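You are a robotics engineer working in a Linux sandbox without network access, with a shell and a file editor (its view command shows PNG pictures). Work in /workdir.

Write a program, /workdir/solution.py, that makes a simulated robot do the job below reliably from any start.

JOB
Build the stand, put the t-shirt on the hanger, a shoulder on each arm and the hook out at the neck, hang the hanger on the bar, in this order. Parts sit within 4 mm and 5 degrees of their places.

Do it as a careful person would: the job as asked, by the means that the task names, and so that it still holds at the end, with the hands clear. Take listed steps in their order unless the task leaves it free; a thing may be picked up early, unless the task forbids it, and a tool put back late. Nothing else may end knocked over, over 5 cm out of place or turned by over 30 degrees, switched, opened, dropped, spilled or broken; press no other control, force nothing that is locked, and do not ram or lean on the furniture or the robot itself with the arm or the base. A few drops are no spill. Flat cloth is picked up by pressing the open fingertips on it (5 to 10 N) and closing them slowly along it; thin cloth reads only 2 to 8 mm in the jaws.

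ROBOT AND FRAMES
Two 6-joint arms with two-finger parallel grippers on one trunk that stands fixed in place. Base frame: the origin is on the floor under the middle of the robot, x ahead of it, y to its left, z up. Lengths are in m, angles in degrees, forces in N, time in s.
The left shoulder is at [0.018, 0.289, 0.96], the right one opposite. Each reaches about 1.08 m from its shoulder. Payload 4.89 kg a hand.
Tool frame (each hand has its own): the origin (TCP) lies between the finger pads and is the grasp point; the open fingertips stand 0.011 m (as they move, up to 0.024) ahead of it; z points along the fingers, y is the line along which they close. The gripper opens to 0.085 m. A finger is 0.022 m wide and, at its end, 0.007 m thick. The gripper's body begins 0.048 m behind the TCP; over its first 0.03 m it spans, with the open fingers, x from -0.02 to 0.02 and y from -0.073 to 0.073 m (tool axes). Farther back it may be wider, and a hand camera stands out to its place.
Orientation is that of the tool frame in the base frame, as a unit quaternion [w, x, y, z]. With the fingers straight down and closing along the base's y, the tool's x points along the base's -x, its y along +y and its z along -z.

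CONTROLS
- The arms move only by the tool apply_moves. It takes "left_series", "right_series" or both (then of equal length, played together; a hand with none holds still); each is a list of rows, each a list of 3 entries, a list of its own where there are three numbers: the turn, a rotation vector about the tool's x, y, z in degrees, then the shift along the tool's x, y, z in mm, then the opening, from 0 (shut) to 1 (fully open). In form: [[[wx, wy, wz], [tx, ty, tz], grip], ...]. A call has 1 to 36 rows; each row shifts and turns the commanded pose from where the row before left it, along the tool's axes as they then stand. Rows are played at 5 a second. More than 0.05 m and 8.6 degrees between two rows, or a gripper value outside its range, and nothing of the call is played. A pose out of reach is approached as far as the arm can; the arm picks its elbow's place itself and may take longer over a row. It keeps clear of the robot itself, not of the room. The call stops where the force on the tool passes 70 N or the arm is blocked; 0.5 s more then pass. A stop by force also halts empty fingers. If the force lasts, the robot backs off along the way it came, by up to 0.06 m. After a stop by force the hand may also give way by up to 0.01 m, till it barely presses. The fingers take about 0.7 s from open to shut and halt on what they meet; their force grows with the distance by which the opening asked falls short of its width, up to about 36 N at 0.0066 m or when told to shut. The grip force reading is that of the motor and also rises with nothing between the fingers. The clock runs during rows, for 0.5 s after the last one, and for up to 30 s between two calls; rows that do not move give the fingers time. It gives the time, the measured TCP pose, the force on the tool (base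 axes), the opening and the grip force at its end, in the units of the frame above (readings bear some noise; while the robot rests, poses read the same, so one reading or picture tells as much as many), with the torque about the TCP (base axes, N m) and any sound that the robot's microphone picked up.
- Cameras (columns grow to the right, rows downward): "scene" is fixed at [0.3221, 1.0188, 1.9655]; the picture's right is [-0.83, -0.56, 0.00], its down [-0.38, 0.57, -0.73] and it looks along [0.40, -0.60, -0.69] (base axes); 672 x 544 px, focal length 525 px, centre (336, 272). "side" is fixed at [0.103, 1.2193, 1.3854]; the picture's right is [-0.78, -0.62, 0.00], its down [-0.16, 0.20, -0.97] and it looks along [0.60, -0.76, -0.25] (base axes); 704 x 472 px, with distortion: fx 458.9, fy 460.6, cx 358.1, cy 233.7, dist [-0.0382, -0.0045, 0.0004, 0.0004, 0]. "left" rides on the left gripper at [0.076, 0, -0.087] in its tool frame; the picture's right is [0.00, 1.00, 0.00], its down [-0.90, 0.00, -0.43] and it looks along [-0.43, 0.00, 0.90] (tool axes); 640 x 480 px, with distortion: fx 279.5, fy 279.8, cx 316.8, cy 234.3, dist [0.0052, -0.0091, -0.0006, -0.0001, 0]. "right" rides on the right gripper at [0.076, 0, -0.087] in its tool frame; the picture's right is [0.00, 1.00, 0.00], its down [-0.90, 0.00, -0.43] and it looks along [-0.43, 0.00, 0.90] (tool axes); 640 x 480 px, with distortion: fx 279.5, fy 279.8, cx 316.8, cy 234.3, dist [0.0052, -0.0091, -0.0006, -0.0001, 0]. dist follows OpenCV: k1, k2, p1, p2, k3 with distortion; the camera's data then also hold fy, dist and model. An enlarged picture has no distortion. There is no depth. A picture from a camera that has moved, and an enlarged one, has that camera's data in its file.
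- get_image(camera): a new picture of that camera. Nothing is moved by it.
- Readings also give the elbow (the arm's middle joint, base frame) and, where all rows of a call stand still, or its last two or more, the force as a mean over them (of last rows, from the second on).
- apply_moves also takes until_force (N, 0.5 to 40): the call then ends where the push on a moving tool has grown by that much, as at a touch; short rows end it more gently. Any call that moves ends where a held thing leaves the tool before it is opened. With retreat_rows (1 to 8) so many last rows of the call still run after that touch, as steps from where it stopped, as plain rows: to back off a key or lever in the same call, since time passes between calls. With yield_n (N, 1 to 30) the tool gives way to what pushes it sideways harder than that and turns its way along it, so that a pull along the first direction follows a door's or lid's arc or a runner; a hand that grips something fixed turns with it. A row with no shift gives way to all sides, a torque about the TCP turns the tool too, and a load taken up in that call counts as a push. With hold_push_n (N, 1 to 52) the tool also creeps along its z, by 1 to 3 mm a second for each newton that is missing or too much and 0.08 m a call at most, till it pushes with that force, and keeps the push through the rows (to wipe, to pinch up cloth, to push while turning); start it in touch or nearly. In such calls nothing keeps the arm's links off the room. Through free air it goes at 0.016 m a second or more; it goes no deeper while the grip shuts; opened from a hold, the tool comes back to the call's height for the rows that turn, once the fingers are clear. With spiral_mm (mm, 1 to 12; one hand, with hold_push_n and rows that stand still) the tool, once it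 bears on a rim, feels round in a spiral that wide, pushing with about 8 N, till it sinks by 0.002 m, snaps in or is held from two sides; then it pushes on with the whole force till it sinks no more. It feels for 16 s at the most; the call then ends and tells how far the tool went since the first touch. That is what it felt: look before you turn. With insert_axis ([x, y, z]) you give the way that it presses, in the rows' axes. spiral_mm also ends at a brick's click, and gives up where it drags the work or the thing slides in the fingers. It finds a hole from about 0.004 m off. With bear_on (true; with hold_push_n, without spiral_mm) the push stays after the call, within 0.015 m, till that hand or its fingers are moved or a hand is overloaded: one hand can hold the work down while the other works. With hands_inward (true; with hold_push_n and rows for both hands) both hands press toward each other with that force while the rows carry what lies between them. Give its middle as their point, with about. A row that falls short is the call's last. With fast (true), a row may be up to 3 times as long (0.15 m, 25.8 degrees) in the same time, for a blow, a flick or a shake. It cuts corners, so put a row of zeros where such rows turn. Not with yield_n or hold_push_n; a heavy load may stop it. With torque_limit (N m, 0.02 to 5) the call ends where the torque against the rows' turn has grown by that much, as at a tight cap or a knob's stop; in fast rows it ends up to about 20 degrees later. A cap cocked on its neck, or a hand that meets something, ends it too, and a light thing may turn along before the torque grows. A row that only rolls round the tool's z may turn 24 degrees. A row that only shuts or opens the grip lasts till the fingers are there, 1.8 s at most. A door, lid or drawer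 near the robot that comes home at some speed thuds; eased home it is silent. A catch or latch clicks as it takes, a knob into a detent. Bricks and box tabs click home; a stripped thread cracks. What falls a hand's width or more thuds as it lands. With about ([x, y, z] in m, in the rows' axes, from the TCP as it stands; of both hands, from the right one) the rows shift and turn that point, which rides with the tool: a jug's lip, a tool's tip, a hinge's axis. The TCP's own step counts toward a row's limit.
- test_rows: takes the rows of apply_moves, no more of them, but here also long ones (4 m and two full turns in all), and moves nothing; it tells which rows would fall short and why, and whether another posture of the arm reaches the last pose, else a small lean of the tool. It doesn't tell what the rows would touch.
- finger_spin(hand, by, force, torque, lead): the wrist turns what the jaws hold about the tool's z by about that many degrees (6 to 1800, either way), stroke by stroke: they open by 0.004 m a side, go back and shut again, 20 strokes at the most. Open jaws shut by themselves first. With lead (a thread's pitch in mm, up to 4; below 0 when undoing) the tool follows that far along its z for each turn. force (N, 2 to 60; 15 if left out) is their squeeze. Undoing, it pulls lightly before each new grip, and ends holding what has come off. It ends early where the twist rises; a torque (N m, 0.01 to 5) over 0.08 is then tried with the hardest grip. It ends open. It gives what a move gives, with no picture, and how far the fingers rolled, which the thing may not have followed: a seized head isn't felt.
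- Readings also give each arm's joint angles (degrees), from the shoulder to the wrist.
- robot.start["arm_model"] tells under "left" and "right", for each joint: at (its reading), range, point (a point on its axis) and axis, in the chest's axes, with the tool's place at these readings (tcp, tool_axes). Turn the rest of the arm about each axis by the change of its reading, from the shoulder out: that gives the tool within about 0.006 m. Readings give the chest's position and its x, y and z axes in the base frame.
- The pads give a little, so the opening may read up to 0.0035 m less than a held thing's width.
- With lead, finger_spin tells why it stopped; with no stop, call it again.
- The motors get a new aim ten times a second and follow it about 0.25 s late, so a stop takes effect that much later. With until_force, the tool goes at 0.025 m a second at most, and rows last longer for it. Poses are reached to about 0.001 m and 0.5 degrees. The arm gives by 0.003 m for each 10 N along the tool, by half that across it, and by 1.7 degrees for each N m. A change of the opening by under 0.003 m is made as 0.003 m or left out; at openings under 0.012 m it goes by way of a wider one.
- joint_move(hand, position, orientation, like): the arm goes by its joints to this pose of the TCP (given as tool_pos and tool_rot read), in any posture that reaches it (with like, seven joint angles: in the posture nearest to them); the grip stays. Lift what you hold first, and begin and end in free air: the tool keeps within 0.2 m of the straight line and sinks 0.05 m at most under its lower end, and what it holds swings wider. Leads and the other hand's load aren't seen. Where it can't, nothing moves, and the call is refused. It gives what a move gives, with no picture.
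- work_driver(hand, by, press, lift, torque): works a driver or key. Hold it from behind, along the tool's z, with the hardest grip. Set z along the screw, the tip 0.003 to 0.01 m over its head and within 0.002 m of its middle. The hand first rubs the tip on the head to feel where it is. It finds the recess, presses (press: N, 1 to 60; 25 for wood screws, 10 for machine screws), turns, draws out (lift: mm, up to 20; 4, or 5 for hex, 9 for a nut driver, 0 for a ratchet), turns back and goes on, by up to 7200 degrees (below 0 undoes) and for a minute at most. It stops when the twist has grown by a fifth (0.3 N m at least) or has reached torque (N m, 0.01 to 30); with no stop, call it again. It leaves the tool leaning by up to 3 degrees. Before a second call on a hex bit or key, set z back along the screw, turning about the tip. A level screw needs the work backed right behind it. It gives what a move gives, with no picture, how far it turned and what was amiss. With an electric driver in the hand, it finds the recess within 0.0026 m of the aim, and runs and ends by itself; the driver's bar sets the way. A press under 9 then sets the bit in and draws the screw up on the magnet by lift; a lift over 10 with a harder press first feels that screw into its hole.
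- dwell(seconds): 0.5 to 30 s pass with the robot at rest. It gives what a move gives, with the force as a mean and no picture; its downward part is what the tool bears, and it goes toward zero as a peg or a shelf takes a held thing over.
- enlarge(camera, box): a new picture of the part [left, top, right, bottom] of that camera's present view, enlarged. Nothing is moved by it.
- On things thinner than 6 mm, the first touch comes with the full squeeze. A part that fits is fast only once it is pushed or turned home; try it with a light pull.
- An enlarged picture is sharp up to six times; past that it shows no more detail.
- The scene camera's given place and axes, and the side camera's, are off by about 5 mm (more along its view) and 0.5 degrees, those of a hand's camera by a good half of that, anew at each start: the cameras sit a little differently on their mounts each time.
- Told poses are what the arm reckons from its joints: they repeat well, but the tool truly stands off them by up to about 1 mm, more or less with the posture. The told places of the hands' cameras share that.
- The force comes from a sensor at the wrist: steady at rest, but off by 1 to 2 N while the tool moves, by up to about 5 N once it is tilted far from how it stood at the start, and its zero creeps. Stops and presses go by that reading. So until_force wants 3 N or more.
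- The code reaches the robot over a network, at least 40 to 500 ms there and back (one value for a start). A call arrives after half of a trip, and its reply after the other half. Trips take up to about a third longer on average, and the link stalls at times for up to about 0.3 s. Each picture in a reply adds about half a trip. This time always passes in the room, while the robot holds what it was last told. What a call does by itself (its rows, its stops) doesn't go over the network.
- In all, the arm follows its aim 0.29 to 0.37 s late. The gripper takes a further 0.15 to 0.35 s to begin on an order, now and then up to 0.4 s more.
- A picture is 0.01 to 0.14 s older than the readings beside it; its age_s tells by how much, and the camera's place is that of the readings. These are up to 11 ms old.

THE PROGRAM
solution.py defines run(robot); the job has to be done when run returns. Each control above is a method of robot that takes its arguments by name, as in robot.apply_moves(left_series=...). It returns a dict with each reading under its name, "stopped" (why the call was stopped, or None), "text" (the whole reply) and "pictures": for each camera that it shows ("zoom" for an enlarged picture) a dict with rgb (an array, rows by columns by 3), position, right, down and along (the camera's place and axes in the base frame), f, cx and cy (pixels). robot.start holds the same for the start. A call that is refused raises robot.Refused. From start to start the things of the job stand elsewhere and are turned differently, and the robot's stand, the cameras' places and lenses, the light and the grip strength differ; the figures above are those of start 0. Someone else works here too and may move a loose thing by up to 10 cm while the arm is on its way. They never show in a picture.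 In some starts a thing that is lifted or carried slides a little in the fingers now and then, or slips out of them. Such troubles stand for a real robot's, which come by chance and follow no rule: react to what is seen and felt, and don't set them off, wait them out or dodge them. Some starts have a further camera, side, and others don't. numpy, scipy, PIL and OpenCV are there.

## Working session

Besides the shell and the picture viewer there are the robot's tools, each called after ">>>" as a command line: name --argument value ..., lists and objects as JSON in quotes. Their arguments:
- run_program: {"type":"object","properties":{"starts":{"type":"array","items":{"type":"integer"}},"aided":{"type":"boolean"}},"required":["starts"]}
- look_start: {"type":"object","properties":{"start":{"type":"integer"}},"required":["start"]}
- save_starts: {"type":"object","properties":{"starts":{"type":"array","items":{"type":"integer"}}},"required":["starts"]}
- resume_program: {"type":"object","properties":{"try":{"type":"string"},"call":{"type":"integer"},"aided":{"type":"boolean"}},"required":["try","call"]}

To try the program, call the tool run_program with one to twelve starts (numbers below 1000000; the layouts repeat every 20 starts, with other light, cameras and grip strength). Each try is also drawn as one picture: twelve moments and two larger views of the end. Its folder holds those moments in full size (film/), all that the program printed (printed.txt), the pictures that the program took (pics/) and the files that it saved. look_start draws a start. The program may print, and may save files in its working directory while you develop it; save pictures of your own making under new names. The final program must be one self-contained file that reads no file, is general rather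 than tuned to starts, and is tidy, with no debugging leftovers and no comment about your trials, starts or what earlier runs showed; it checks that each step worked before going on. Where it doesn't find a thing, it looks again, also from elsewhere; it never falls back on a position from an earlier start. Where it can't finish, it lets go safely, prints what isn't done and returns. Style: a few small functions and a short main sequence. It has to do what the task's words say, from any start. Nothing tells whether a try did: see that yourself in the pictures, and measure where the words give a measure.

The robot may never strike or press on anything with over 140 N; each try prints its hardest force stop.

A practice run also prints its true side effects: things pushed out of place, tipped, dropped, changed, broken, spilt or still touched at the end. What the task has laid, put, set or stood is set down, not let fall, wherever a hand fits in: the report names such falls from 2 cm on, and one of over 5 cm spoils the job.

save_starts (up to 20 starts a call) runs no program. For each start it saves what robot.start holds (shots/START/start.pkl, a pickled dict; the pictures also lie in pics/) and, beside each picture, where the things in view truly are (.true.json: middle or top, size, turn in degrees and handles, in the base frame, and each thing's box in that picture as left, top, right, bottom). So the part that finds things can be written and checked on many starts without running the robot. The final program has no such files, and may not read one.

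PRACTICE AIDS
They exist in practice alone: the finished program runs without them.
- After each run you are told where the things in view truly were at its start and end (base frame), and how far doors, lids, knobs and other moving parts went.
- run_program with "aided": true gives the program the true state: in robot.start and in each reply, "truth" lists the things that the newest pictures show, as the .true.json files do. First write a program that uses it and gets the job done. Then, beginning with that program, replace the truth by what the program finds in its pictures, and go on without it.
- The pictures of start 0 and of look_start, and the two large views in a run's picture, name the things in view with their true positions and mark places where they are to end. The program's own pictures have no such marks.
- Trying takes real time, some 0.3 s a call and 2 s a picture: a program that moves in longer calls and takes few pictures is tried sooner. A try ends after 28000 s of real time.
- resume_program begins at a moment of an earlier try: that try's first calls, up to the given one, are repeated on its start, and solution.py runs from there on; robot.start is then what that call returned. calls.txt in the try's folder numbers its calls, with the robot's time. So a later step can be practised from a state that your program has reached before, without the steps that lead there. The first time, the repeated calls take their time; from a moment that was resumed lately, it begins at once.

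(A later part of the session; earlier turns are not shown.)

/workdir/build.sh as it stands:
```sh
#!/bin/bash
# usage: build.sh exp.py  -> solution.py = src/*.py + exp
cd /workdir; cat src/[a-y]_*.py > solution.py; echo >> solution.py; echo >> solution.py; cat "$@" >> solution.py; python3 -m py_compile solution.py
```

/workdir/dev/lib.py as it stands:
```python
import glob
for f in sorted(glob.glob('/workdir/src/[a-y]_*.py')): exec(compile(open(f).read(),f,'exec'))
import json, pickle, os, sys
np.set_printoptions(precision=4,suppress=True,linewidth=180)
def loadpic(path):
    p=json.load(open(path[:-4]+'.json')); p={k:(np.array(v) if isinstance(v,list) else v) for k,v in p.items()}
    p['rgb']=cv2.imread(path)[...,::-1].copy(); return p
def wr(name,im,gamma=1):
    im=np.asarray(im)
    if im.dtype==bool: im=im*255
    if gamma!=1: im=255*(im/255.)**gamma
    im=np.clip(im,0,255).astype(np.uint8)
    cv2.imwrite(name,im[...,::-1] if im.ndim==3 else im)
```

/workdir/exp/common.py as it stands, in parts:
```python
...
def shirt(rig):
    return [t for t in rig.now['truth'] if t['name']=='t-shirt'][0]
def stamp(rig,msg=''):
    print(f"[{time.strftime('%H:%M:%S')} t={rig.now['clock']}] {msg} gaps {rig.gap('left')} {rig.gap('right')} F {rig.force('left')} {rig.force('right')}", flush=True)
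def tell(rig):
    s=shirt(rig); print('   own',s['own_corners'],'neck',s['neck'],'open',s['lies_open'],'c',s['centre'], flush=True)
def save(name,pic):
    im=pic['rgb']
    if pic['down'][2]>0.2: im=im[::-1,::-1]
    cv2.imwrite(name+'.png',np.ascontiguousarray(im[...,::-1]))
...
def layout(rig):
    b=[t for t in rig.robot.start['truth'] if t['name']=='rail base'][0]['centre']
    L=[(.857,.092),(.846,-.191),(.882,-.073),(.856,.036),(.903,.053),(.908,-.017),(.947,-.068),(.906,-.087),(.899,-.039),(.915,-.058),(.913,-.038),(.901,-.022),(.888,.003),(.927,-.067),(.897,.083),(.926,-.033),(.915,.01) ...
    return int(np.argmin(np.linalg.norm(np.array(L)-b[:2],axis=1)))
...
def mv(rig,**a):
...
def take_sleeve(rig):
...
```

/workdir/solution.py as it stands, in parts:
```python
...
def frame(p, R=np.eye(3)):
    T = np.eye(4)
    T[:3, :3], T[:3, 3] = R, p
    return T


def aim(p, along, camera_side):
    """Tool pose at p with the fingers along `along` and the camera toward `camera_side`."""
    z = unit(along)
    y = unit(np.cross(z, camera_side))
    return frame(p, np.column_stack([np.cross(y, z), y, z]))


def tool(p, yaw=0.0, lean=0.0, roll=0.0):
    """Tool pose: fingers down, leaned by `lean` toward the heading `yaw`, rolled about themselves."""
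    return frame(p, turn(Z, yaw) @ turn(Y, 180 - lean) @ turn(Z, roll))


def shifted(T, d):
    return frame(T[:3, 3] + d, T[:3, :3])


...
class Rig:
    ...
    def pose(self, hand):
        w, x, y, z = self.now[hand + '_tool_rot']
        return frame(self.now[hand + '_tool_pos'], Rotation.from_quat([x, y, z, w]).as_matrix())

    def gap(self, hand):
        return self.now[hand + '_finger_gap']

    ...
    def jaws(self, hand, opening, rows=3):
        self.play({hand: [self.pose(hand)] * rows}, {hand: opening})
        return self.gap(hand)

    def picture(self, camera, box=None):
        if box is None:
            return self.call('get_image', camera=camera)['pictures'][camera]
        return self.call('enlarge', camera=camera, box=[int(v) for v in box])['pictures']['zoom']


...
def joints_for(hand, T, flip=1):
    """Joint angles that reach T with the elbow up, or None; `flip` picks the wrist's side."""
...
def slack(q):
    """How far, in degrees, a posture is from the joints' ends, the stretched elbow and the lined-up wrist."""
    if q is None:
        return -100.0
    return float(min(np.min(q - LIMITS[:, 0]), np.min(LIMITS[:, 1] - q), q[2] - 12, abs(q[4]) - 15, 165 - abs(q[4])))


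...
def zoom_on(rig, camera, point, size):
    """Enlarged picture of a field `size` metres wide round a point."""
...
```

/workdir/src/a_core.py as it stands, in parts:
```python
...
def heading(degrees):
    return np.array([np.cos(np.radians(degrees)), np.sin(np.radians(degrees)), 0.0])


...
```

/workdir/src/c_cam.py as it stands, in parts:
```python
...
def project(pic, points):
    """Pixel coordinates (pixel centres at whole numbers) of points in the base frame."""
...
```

>>> run_program --starts '[15,18]' --aided true

```text
start 15: the program ran to its end; ended at 26 s after 19 calls; force stops 0; side effects: cr top is still touched; picture: runs/009_start15/film.png
truly, at the start (base frame, m): rail base middle [0.926, -0.033, 0.751], turned -89.0 degrees; steel tube middle [0.833, -0.377, 0.746], turned -109.0 degrees; steel tube middle [0.806, -0.457, 0.746], turned -109.0 degrees; tube joiner middle [0.626, -0.34, 0.758], turned 73.0 degrees; side hook middle [0.746, 0.07, 0.731], turned 81.0 degrees; post head middle [0.623, -0.11, 0.756], turned -22.0 degrees; steel tube middle [0.819, -0.417, 0.746], turned -109.0 degrees; steel tube middle [0.792, -0.496, 0.746], turned -109.0 degrees; tube joiner middle [0.597, 0.053, 0.758], turned -141.0 degrees; side hook middle [0.656, -0.019, 0.731], turned 55.0 degrees; post head middle [0.644, 0.219, 0.756], turned 25.0 degrees; top bar middle [0.778, -0.536, 0.746], turned -19.0 degrees; end knob middle [0.734, -0.114, 0.732], turned -14.0 degrees; end knob middle [0.585, 0.153, 0.732], turned -40.0 degrees; t-shirt middle [0.679, 0.39, 0.755], its own corners (two of the hem, then the upper outer ends) [[0.646, 0.373, 0.734], [0.612, 0.402, 0.721], [0.657, 0.345, 0.721], [0.592, 0.457,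 0.721]], the middle of its top edge [0.721, 0.405, 0.722], 15% lying open; hanger middle [0.936, 0.423, 0.742], turned -82.0 degrees
truly, at the end (base frame, m): rail base middle [0.926, -0.033, 0.751], turned -89.0 degrees; steel tube middle [0.833, -0.377, 0.746], turned -109.0 degrees; steel tube middle [0.806, -0.457, 0.746], turned -109.0 degrees; tube joiner middle [0.626, -0.34, 0.758], turned 73.0 degrees; side hook middle [0.746, 0.07, 0.731], turned 81.0 degrees; post head middle [0.623, -0.11, 0.756], turned -22.0 degrees; steel tube middle [0.819, -0.417, 0.746], turned -109.0 degrees; steel tube middle [0.792, -0.496, 0.746], turned -109.0 degrees; tube joiner middle [0.597, 0.053, 0.758], turned -141.0 degrees; side hook middle [0.656, -0.019, 0.731], turned 55.0 degrees; post head middle [0.644, 0.219, 0.756], turned 25.0 degrees; top bar middle [0.778, -0.536, 0.746], turned -19.0 degrees; end knob middle [0.734, -0.114, 0.732], turned -14.0 degrees; end knob middle [0.585, 0.153, 0.732], turned -40.0 degrees; t-shirt middle [0.617, 0.225, 1.053], its own corners (two of the hem, then the upper outer ends) [[0.623, 0.23, 0.972], [0.636, 0.276, 0.792], [0.574, 0.181, 0.819], [0.618, 0.23, 1.341]], the middle of its top edge [0.653, 0.186, 1.059], 11% lying open; hanger middle [0.936, 0.423, 0.742], turned -82.0 degrees
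[09:28:21 t=0.0] layout 15 gaps 0.0852 0.0852 F [0. 0. 0.] [0. 0. 0.]
[09:28:57 t=11.9] closed gaps 0.0021 0.0852 F [-0.6  0.2  2.8] [1.4 0.9 2.4]
   own [[0.637, 0.23, 0.973], [0.673, 0.26, 0.792], [0.572, 0.222, 0.819], [0.635, 0.234, 1.344]] neck [0.635, 0.18, 1.061] open 0.11 c [0.629, 0.233, 1.054]
turn -44.45754882122333
[09:31:05 t=20.4] roll -80.54245117877667 gaps 0.0021 0.0852 F [ 0.4  0.1 -1. ] [1.8 1.4 2.3]
   own [[0.644, 0.231, 0.977], [0.688, 0.216, 0.798], [0.596, 0.283, 0.824], [0.647, 0.235, 1.347]] neck [0.6, 0.201, 1.064] open 0.11 c [0.64, 0.237, 1.058]
   own [[0.644, 0.233, 0.977], [0.688, 0.22, 0.798], [0.596, 0.284, 0.824], [0.647, 0.235, 1.347]] neck [0.601, 0.201, 1.064] open 0.11 c [0.64, 0.239, 1.058]
turn 47.7453267603841
[09:31:43 t=23.2] roll -128.28777793916078 gaps 0.0021 0.0852 F [ 0.   0.  -0.9] [1.9 1.6 2.5]
   own [[0.633, 0.234, 0.973], [0.672, 0.259, 0.793], [0.565, 0.231, 0.819], [0.631, 0.238, 1.342]] neck [0.627, 0.181, 1.06] open 0.11 c [0.625, 0.235, 1.054]
   own [[0.633, 0.234, 0.972], [0.673, 0.259, 0.793], [0.564, 0.233, 0.819], [0.631, 0.238, 1.342]] neck [0.625, 0.182, 1.06] open 0.11 c [0.625, 0.235, 1.054]
turn 42.00126755749534
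[09:32:19 t=26.1] roll -170.28904549665612 gaps 0.0021 0.0852 F [-0.3  0.7 -1. ] [2.  1.  2.5]
   own [[0.623, 0.23, 0.972], [0.636, 0.276, 0.792], [0.575, 0.181, 0.819], [0.618, 0.23, 1.341]] neck [0.653, 0.186, 1.059] open 0.11 c [0.617, 0.225, 1.053]

start 18: the program ran to its end; ended at 26 s after 16 calls; force stops 0; side effects: cr top is still touched; picture: runs/009_start18/film.png
truly, at the start (base frame, m): rail base middle [0.916, -0.052, 0.751], turned -87.0 degrees; steel tube middle [0.789, -0.367, 0.746], turned -96.0 degrees; steel tube middle [0.78, -0.45, 0.746], turned -96.0 degrees; tube joiner middle [0.712, -0.055, 0.758], turned -129.0 degrees; side hook middle [0.759, 0.232, 0.731], turned 14.0 degrees; post head middle [0.613, 0.11, 0.756], turned -83.0 degrees; steel tube middle [0.785, -0.409, 0.746], turned -96.0 degrees; steel tube middle [0.776, -0.492, 0.746], turned -96.0 degrees; tube joiner middle [0.631, -0.099, 0.758], turned 137.0 degrees; side hook middle [0.673, 0.032, 0.731], turned 139.0 degrees; post head middle [0.584, 0.174, 0.756], turned -172.0 degrees; top bar middle [0.771, -0.534, 0.746], turned -6.0 degrees; end knob middle [0.577, 0.289, 0.732], turned -178.0 degrees; end knob middle [0.637, -0.158, 0.732], turned -29.0 degrees; t-shirt middle [0.679, 0.39, 0.755], its own corners (two of the hem, then the upper outer ends) [[0.646, 0.373, 0.734], [0.612, 0.402, 0.721], [0.657, 0.345, 0.721], [0.592, 0.457, 0.721]], the middle of its top edge [0.721, 0.405, 0.722], 15% lying open; hanger middle [0.956, 0.388, 0.742], turned -81.0 degrees
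truly, at the end (base frame, m): rail base middle [0.916, -0.052, 0.751], turned -87.0 degrees; steel tube middle [0.789, -0.367, 0.746], turned -96.0 degrees; steel tube middle [0.78, -0.45, 0.746], turned -96.0 degrees; tube joiner middle [0.712, -0.055, 0.758], turned -129.0 degrees; side hook middle [0.759, 0.232, 0.731], turned 14.0 degrees; post head middle [0.613, 0.11, 0.756], turned -83.0 degrees; steel tube middle [0.785, -0.409, 0.746], turned -96.0 degrees; steel tube middle [0.776, -0.492, 0.746], turned -96.0 degrees; tube joiner middle [0.631, -0.099, 0.758], turned 137.0 degrees; side hook middle [0.673, 0.032, 0.731], turned 139.0 degrees; post head middle [0.584, 0.174, 0.756], turned -172.0 degrees; top bar middle [0.771, -0.534, 0.746], turned -6.0 degrees; end knob middle [0.577, 0.289, 0.732], turned -178.0 degrees; end knob middle [0.637, -0.158, 0.732], turned -29.0 degrees; t-shirt middle [0.655, 0.219, 1.062], its own corners (two of the hem, then the upper outer ends) [[0.652, 0.217, 0.981], [0.642, 0.171, 0.801], [0.695, 0.275, 0.829], [0.641, 0.214, 1.347]], the middle of its top edge [0.604, 0.257, 1.069], 11% lying open; hanger middle [0.956, 0.388, 0.742], turned -81.0 degrees
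[09:28:20 t=0.0] layout 18 gaps 0.0852 0.0852 F [0. 0. 0.] [0. 0. 0.]
[09:28:53 t=9.4] closed gaps 0.0021 0.0852 F [-0.2  0.2  2. ] [-1.1  2.5  0.3]
   own [[0.627, 0.232, 0.973], [0.668, 0.26, 0.792], [0.565, 0.241, 0.82], [0.639, 0.225, 1.34]] neck [0.623, 0.173, 1.06] open 0.11 c [0.624, 0.236, 1.053]
turn -37.08935199330551
[09:31:08 t=18.4] roll -87.91064800669449 gaps 0.0021 0.0852 F [ 0.1 -0.2 -1. ] [-1.3  2.3  0.4]
   own [[0.637, 0.237, 0.977], [0.679, 0.222, 0.797], [0.591, 0.291, 0.825], [0.644, 0.223, 1.345]] neck [0.592, 0.198, 1.064] open 0.11 c [0.638, 0.241, 1.057]
   own [[0.638, 0.233, 0.977], [0.681, 0.217, 0.797], [0.594, 0.281, 0.824], [0.644, 0.223, 1.345]] neck [0.594, 0.193, 1.065] open 0.11 c [0.638, 0.237, 1.057]
turn -32.998732442504604
[09:31:53 t=22.0] roll -54.91191556418988 gaps 0.0021 0.0852 F [ 0.4 -0.4 -1.5] [-0.8  2.1  0.3]
   own [[0.646, 0.231, 0.978], [0.677, 0.195, 0.799], [0.63, 0.298, 0.826], [0.644, 0.217, 1.346]] neck [0.587, 0.218, 1.066] open 0.11 c [0.648, 0.234, 1.059]
   own [[0.647, 0.231, 0.978], [0.68, 0.198, 0.799], [0.626, 0.296, 0.826], [0.645, 0.217, 1.346]] neck [0.588, 0.214, 1.066] open 0.11 c [0.648, 0.235, 1.059]
turn -47.288778661693385
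[09:32:36 t=25.6] roll -7.623136902496498 gaps 0.0021 0.0852 F [ 0.  -0.4 -1.1] [-1.2  2.1  0.3]
   own [[0.652, 0.218, 0.981], [0.637, 0.173, 0.801], [0.7, 0.271, 0.829], [0.64, 0.214, 1.347]] neck [0.607, 0.262, 1.069] open 0.11 c [0.655, 0.219, 1.062]
```

```bash
cd /workdir; python3 - <<'E'
exec(open('/workdir/dev/lib.py').read())
fs=[('15',2),('15',1),('15',0),('18',0),('18',1),('18',2)]
a=[cv2.imread(f'runs/009_start{s}/all{k}.png')[:,170:470,::-1] for s,k in fs]
b=[cv2.imread(f'runs/009_start{s}/neck{k}.png')[:,170:470,::-1] for s,k in fs]
wr('dev/m.png',np.vstack([np.hstack(a),np.hstack(b)]),0.6)
E
```

```text
(no output)
```

View /workdir/dev/m.png

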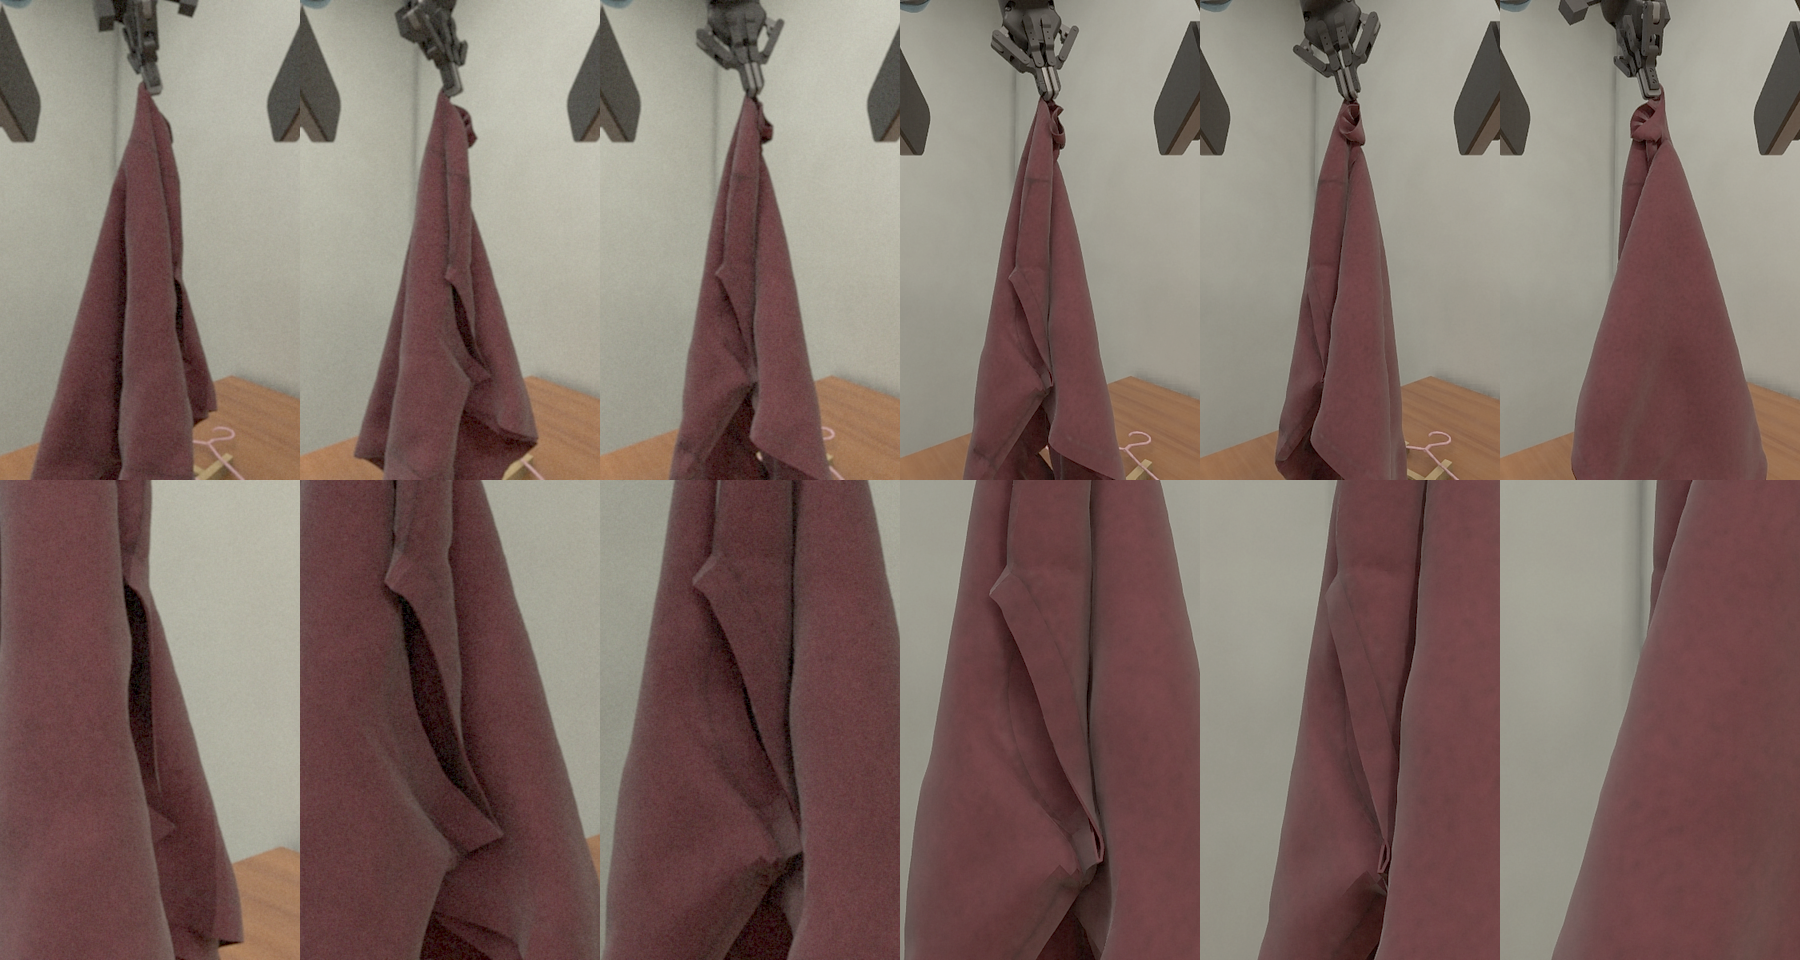

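```bash
cd /workdir; ls runs/009_start15/pics | grep png | tr '\n' ' '; cat >> dev/lib.py <<'E'
def ortho(pic,centre,size,z,px=0.0005,yaw=0):
    """top view: image up = +x (rotated by yaw), image left = +y"""
    nx,ny=int(size[0]/px),int(size[1]/px)
    i,j=np.mgrid[:nx,:ny]
    P=np.array([centre[0],centre[1],z])+((nx/2-i)*px)[...,None]*heading(yaw)+((ny/2-j)*px)[...,None]*heading(yaw+90)
    uv=project(pic,P).astype(np.float32)
    return cv2.remap(pic['rgb'],uv[...,0],uv[...,1],cv2.INTER_CUBIC)
E
python3 - <<'E'
exec(open('/workdir/dev/lib.py').read())
fs=sorted(glob.glob('runs/009_start15/pics/*zoom.png'))
p=loadpic(fs[0]); o=ortho(p,[.936,.423],(0.26,0.42),0.7425,0.0004,8)
o=o.copy()
for k in range(-10,11):
    x=int(o.shape[1]/2+k*50); cv2.line(o,(x,0),(x,o.shape[0]),(0,255,255) if k==0 else (90,90,90),1)
    y=int(o.shape[0]/2+k*50); cv2.line(o,(0,y),(o.shape[1],y),(0,255,255) if k==0 else (90,90,90),1)
p=loadpic(fs[5]); im=p['rgb'].copy(); u=project(p,[0.627, 0.181, 1.06]); cv2.circle(im,tuple(u.astype(int)),4,(0,255,0),-1)
print(p['f'],np.linalg.norm(p['position']-[0.627, 0.181, 1.06]))
im=(255*(im[::-1,::-1]/255.)**.6).astype(np.uint8)
im=cv2.resize(im[:,150:500],None,fx=650/480,fy=650/480)
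wr('dev/m.png',np.hstack([o[:650],im[:650]]))
E
```

```text
000_left.png 000_right.png 000_scene.png 000_side.png 002_zoom.png 003_zoom.png 010_right.png 012_zoom.png 013_zoom.png 014_right.png 017_zoom.png 018_zoom.png 019_right.png 021_zoom.png 022_zoom.png 817.0 0.38216234770055507
```

View /workdir/dev/m.png

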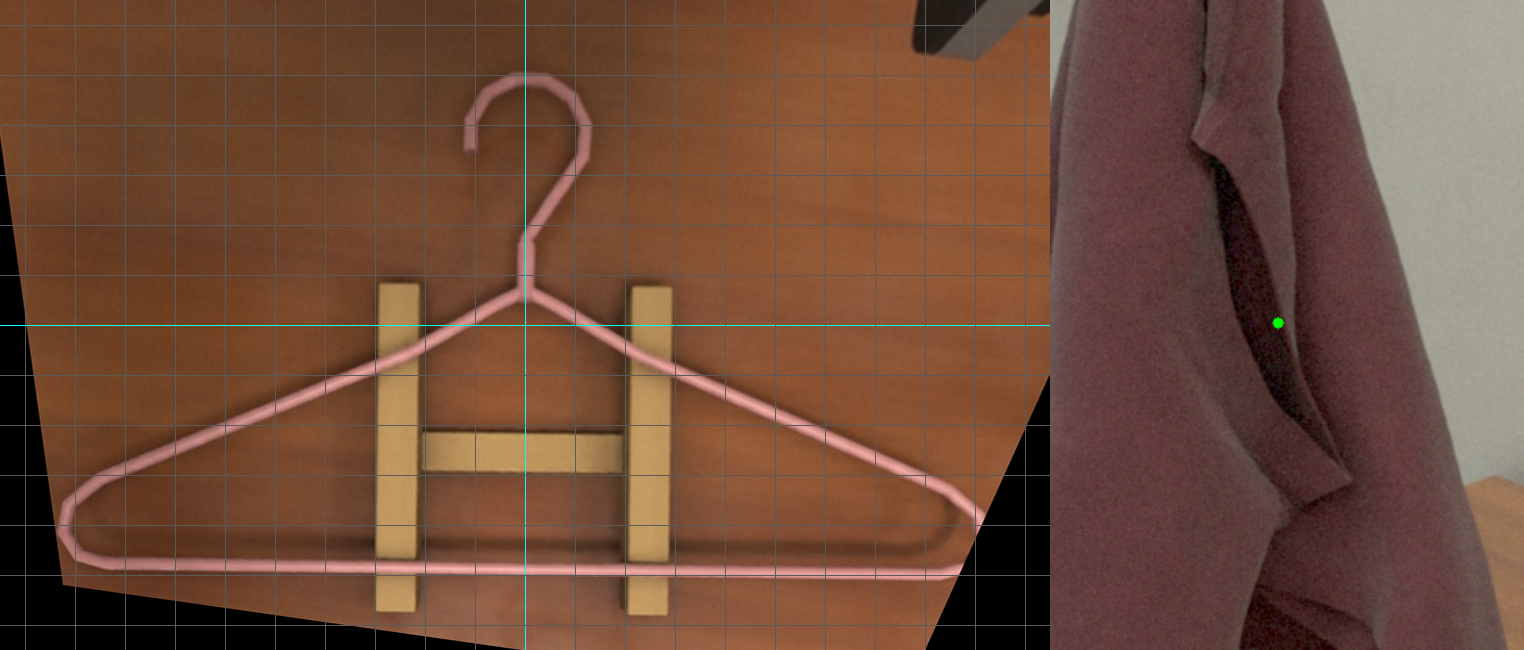

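```bash
cd /workdir
cat >> exp/common.py <<'E'
def truth(rig,name): return [t for t in rig.now['truth'] if t['name']==name]
def hanger_frame(t):
    u=heading(t['yaw']); v=heading(t['yaw']+90)
    return frame([t['centre'][0],t['centre'][1],0.7425],np.column_stack([u,v,Z]))
GR=aim([0.017,0.060,0],[-0.567,-0.824,0],[-0.824,0.567,0])
def fetch_hanger(rig,GR=GR,vh=-115):
    H=hanger_frame([t for t in rig.robot.start['truth'] if t['name']=='hanger'][0])
    for lean in (10,15,20,25,30,35):
        z=np.array([0,np.sin(np.radians(lean)),-np.cos(np.radians(lean))])
        GL=aim(np.array([0,-0.0975,0])-0.008*z,z,X)
        if min(slack(joints_for('left',shifted(H@GL,dz*Z))) for dz in (0,0.08))>8: break
    T=H@GL
    mv(rig,left=[shifted(T,[-0.1,0,0.15]),shifted(T,0.05*Z)],grips={'left':0.35})
    mv(rig,left=T,step=0.02)
    rig.jaws('left',0,1); stamp(rig,f'hanger gripped lean {lean}')
    mv(rig,left=[shifted(T,0.05*Z),shifted(T,[-0.15,-0.05,0.25])])
    H2=frame([0.62,0.08,1.12],np.column_stack([heading(vh-90),heading(vh),Z]))
    TR=H2@GR
    back=shifted(TR,-0.08*TR[:3,2])
    mv(rig,left=H2@GL,right=back,grips={'right':0.5})
    mv(rig,right=TR,step=0.02)
    save('handover',rig.picture('right'))
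    rig.jaws('right',0,1); stamp(rig,'right gripped')
    rig.jaws('left',0.4,1)
    mv(rig,left=shifted(rig.pose('left'),-0.1*rig.pose('left')[:3,2]))
    rig.picture('right'); print(truth(rig,'hanger'),H2[:3,3])
def hanger_at(point,uv,f,tilt):
    a=np.radians(tilt); F=heading(f)
    u=Z*np.cos(a)-F*np.sin(a); v=-F*np.cos(a)-Z*np.sin(a)
    return frame(np.array(point)-uv[0]*u-uv[1]*v,np.column_stack([u,v,np.cross(u,v)]))
TIP=(-0.184,-0.080); APEX=(0,0.013)
E
cat > exp/sh6.py <<'E'
def run(robot):
    rig=Rig(robot)
    n=layout(rig)
    roll,side,tilt={15:(-135,0.004,35),18:(-150,0.003,35),13:(-150,0.003,50),0:(-135,0.006,50),11:(-165,0.002,40)}[n]
    stamp(rig,f'layout {n}')
    fetch_hanger(rig)
    C=np.array([0.63,0.24,1.40]); f=45; F=heading(f); roll+=7
    N=C+[0,0,-0.31]-0.04*F
    mv(rig,left=tool([0.6,0.45,1.05],-45),right=hanger_at(N-0.14*F+0.05*Z,TIP,f,tilt)@GR)
    p=take_sleeve(rig)
    mv(rig,left=[tool([p[0],p[1],1.0],-45),tool(C+[0,0.12,0],-20,15,roll/2),tool(C,-20,15,roll)],rest=4)
    def snap(name):
        save(name,rig.picture('right')); save(name+'s',zoom_on(rig,'scene',N,0.6)); save(name+'l',rig.picture('left')); stamp(rig,name); tell(rig)
    snap('a')
    N=np.array(shirt(rig)['neck'])+side*heading(f+90)+0.01*Z
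    mv(rig,right=hanger_at(N-0.03*F+0.01*Z,TIP,f,tilt)@GR,step=0.03)
    snap('b')
    mv(rig,right=hanger_at(N+0.025*F-0.025*Z,TIP,f,tilt)@GR,step=0.015)
    snap('c')
    mv(rig,right=hanger_at(N+0.08*F-0.11*Z,TIP,f,35)@GR,step=0.02)
    snap('d')
    A=np.array([C[0],C[1],N[2]-0.075])-0.02*F
    mv(rig,right=hanger_at(A,APEX,f,32)@GR,step=0.025,rest=2)
    snap('e')
    for k in range(1,7):
        mv(rig,right=hanger_at(A-0.025*k*Z,APEX,f,30)@GR,step=0.0125,rest=2)
        snap(f'f{k}')
        if rig.gap('left')<0.001: break
E
./build.sh exp/common.py exp/sh6.py; cat > dev/fake.py <<'E'
"""kinematic dry run of solution.py: python3 dev/fake.py START"""
import sys,pickle,json,glob,numpy as np,os
src=open('/workdir/solution.py').read(); G={}; exec(compile(src,'solution.py','exec'),G)
from scipy.spatial.transform import Rotation
os.makedirs('/tmp/fk',exist_ok=True); os.chdir('/tmp/fk')
class Fake:
    class Refused(Exception): pass
    def __init__(s,n):
        s.start=pickle.load(open(f'/workdir/shots/{n}/start.pkl','rb'))
        th={}
        for f in glob.glob(f'/workdir/shots/{n}/pics/*.true.json'):
            for x in json.load(open(f))['things']: th[(x['name'],tuple(x['centre']))]=x
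        s.start['truth']=list(th.values()); s.now=dict(s.start)
        for t in s.start['truth']:
            if t['name']=='t-shirt': t['neck']=[0.63,0.2,1.08]
        s.T={h:G['Rig'](s).pose(h) for h in ('left','right')}
    def apply_moves(s,**a):
        for h in s.T:
            for w,t,g in a.get(h+'_series',[]):
                assert np.linalg.norm(w)<8.6*(3 if a.get('fast') else 1)+1e-6 and np.linalg.norm(t)<50*(3 if a.get('fast') else 1)+1e-6
                s.T[h]=s.T[h]@G['frame'](np.array(t)/1000,Rotation.from_rotvec(np.radians(w)).as_matrix())
                s.now[h+'_finger_gap']=max(0.002,g*0.085)
            q=G['joints_for'](h,s.T[h])
            x,y,z,w=Rotation.from_matrix(s.T[h][:3,:3]).as_quat()
            s.now[h+'_tool_rot']=[w,x,y,z]; s.now[h+'_tool_pos']=list(s.T[h][:3,3])
            if q is not None: s.now[h+'_joint angles']=list(np.insert(q,2,0))
        s.now['clock']=round(s.now['clock']+0.7+0.2*max(len(a.get(h+'_series',[])) for h in s.T),1)
        return dict(s.now)
    def dwell(s,seconds): s.now['clock']+=seconds; return dict(s.now)
    def get_image(s,camera): return dict(s.now,pictures=s.start['pictures'])
    def enlarge(s,camera,box): return dict(s.now,pictures={'zoom':s.start['pictures'][camera]})
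np.set_printoptions(precision=3,suppress=True,linewidth=200)
for n in sys.argv[1:]:
    import io,contextlib,traceback
    buf=io.StringIO(); r=Fake(int(n))
    try:
        with contextlib.redirect_stdout(buf): G['run'](r)
        print(n,'ok',r.now['clock'])
    except Exception as e:
        print(n,buf.getvalue()[-300:]); print(''.join(traceback.format_exc().splitlines(True)[-9:]))
E
python3 dev/fake.py 15 18 13 0 11
```

```text
15 ok 47.3
18 ok 47.5
13 ok 47.1
0 ok 47.7
11 ok 47.7
```

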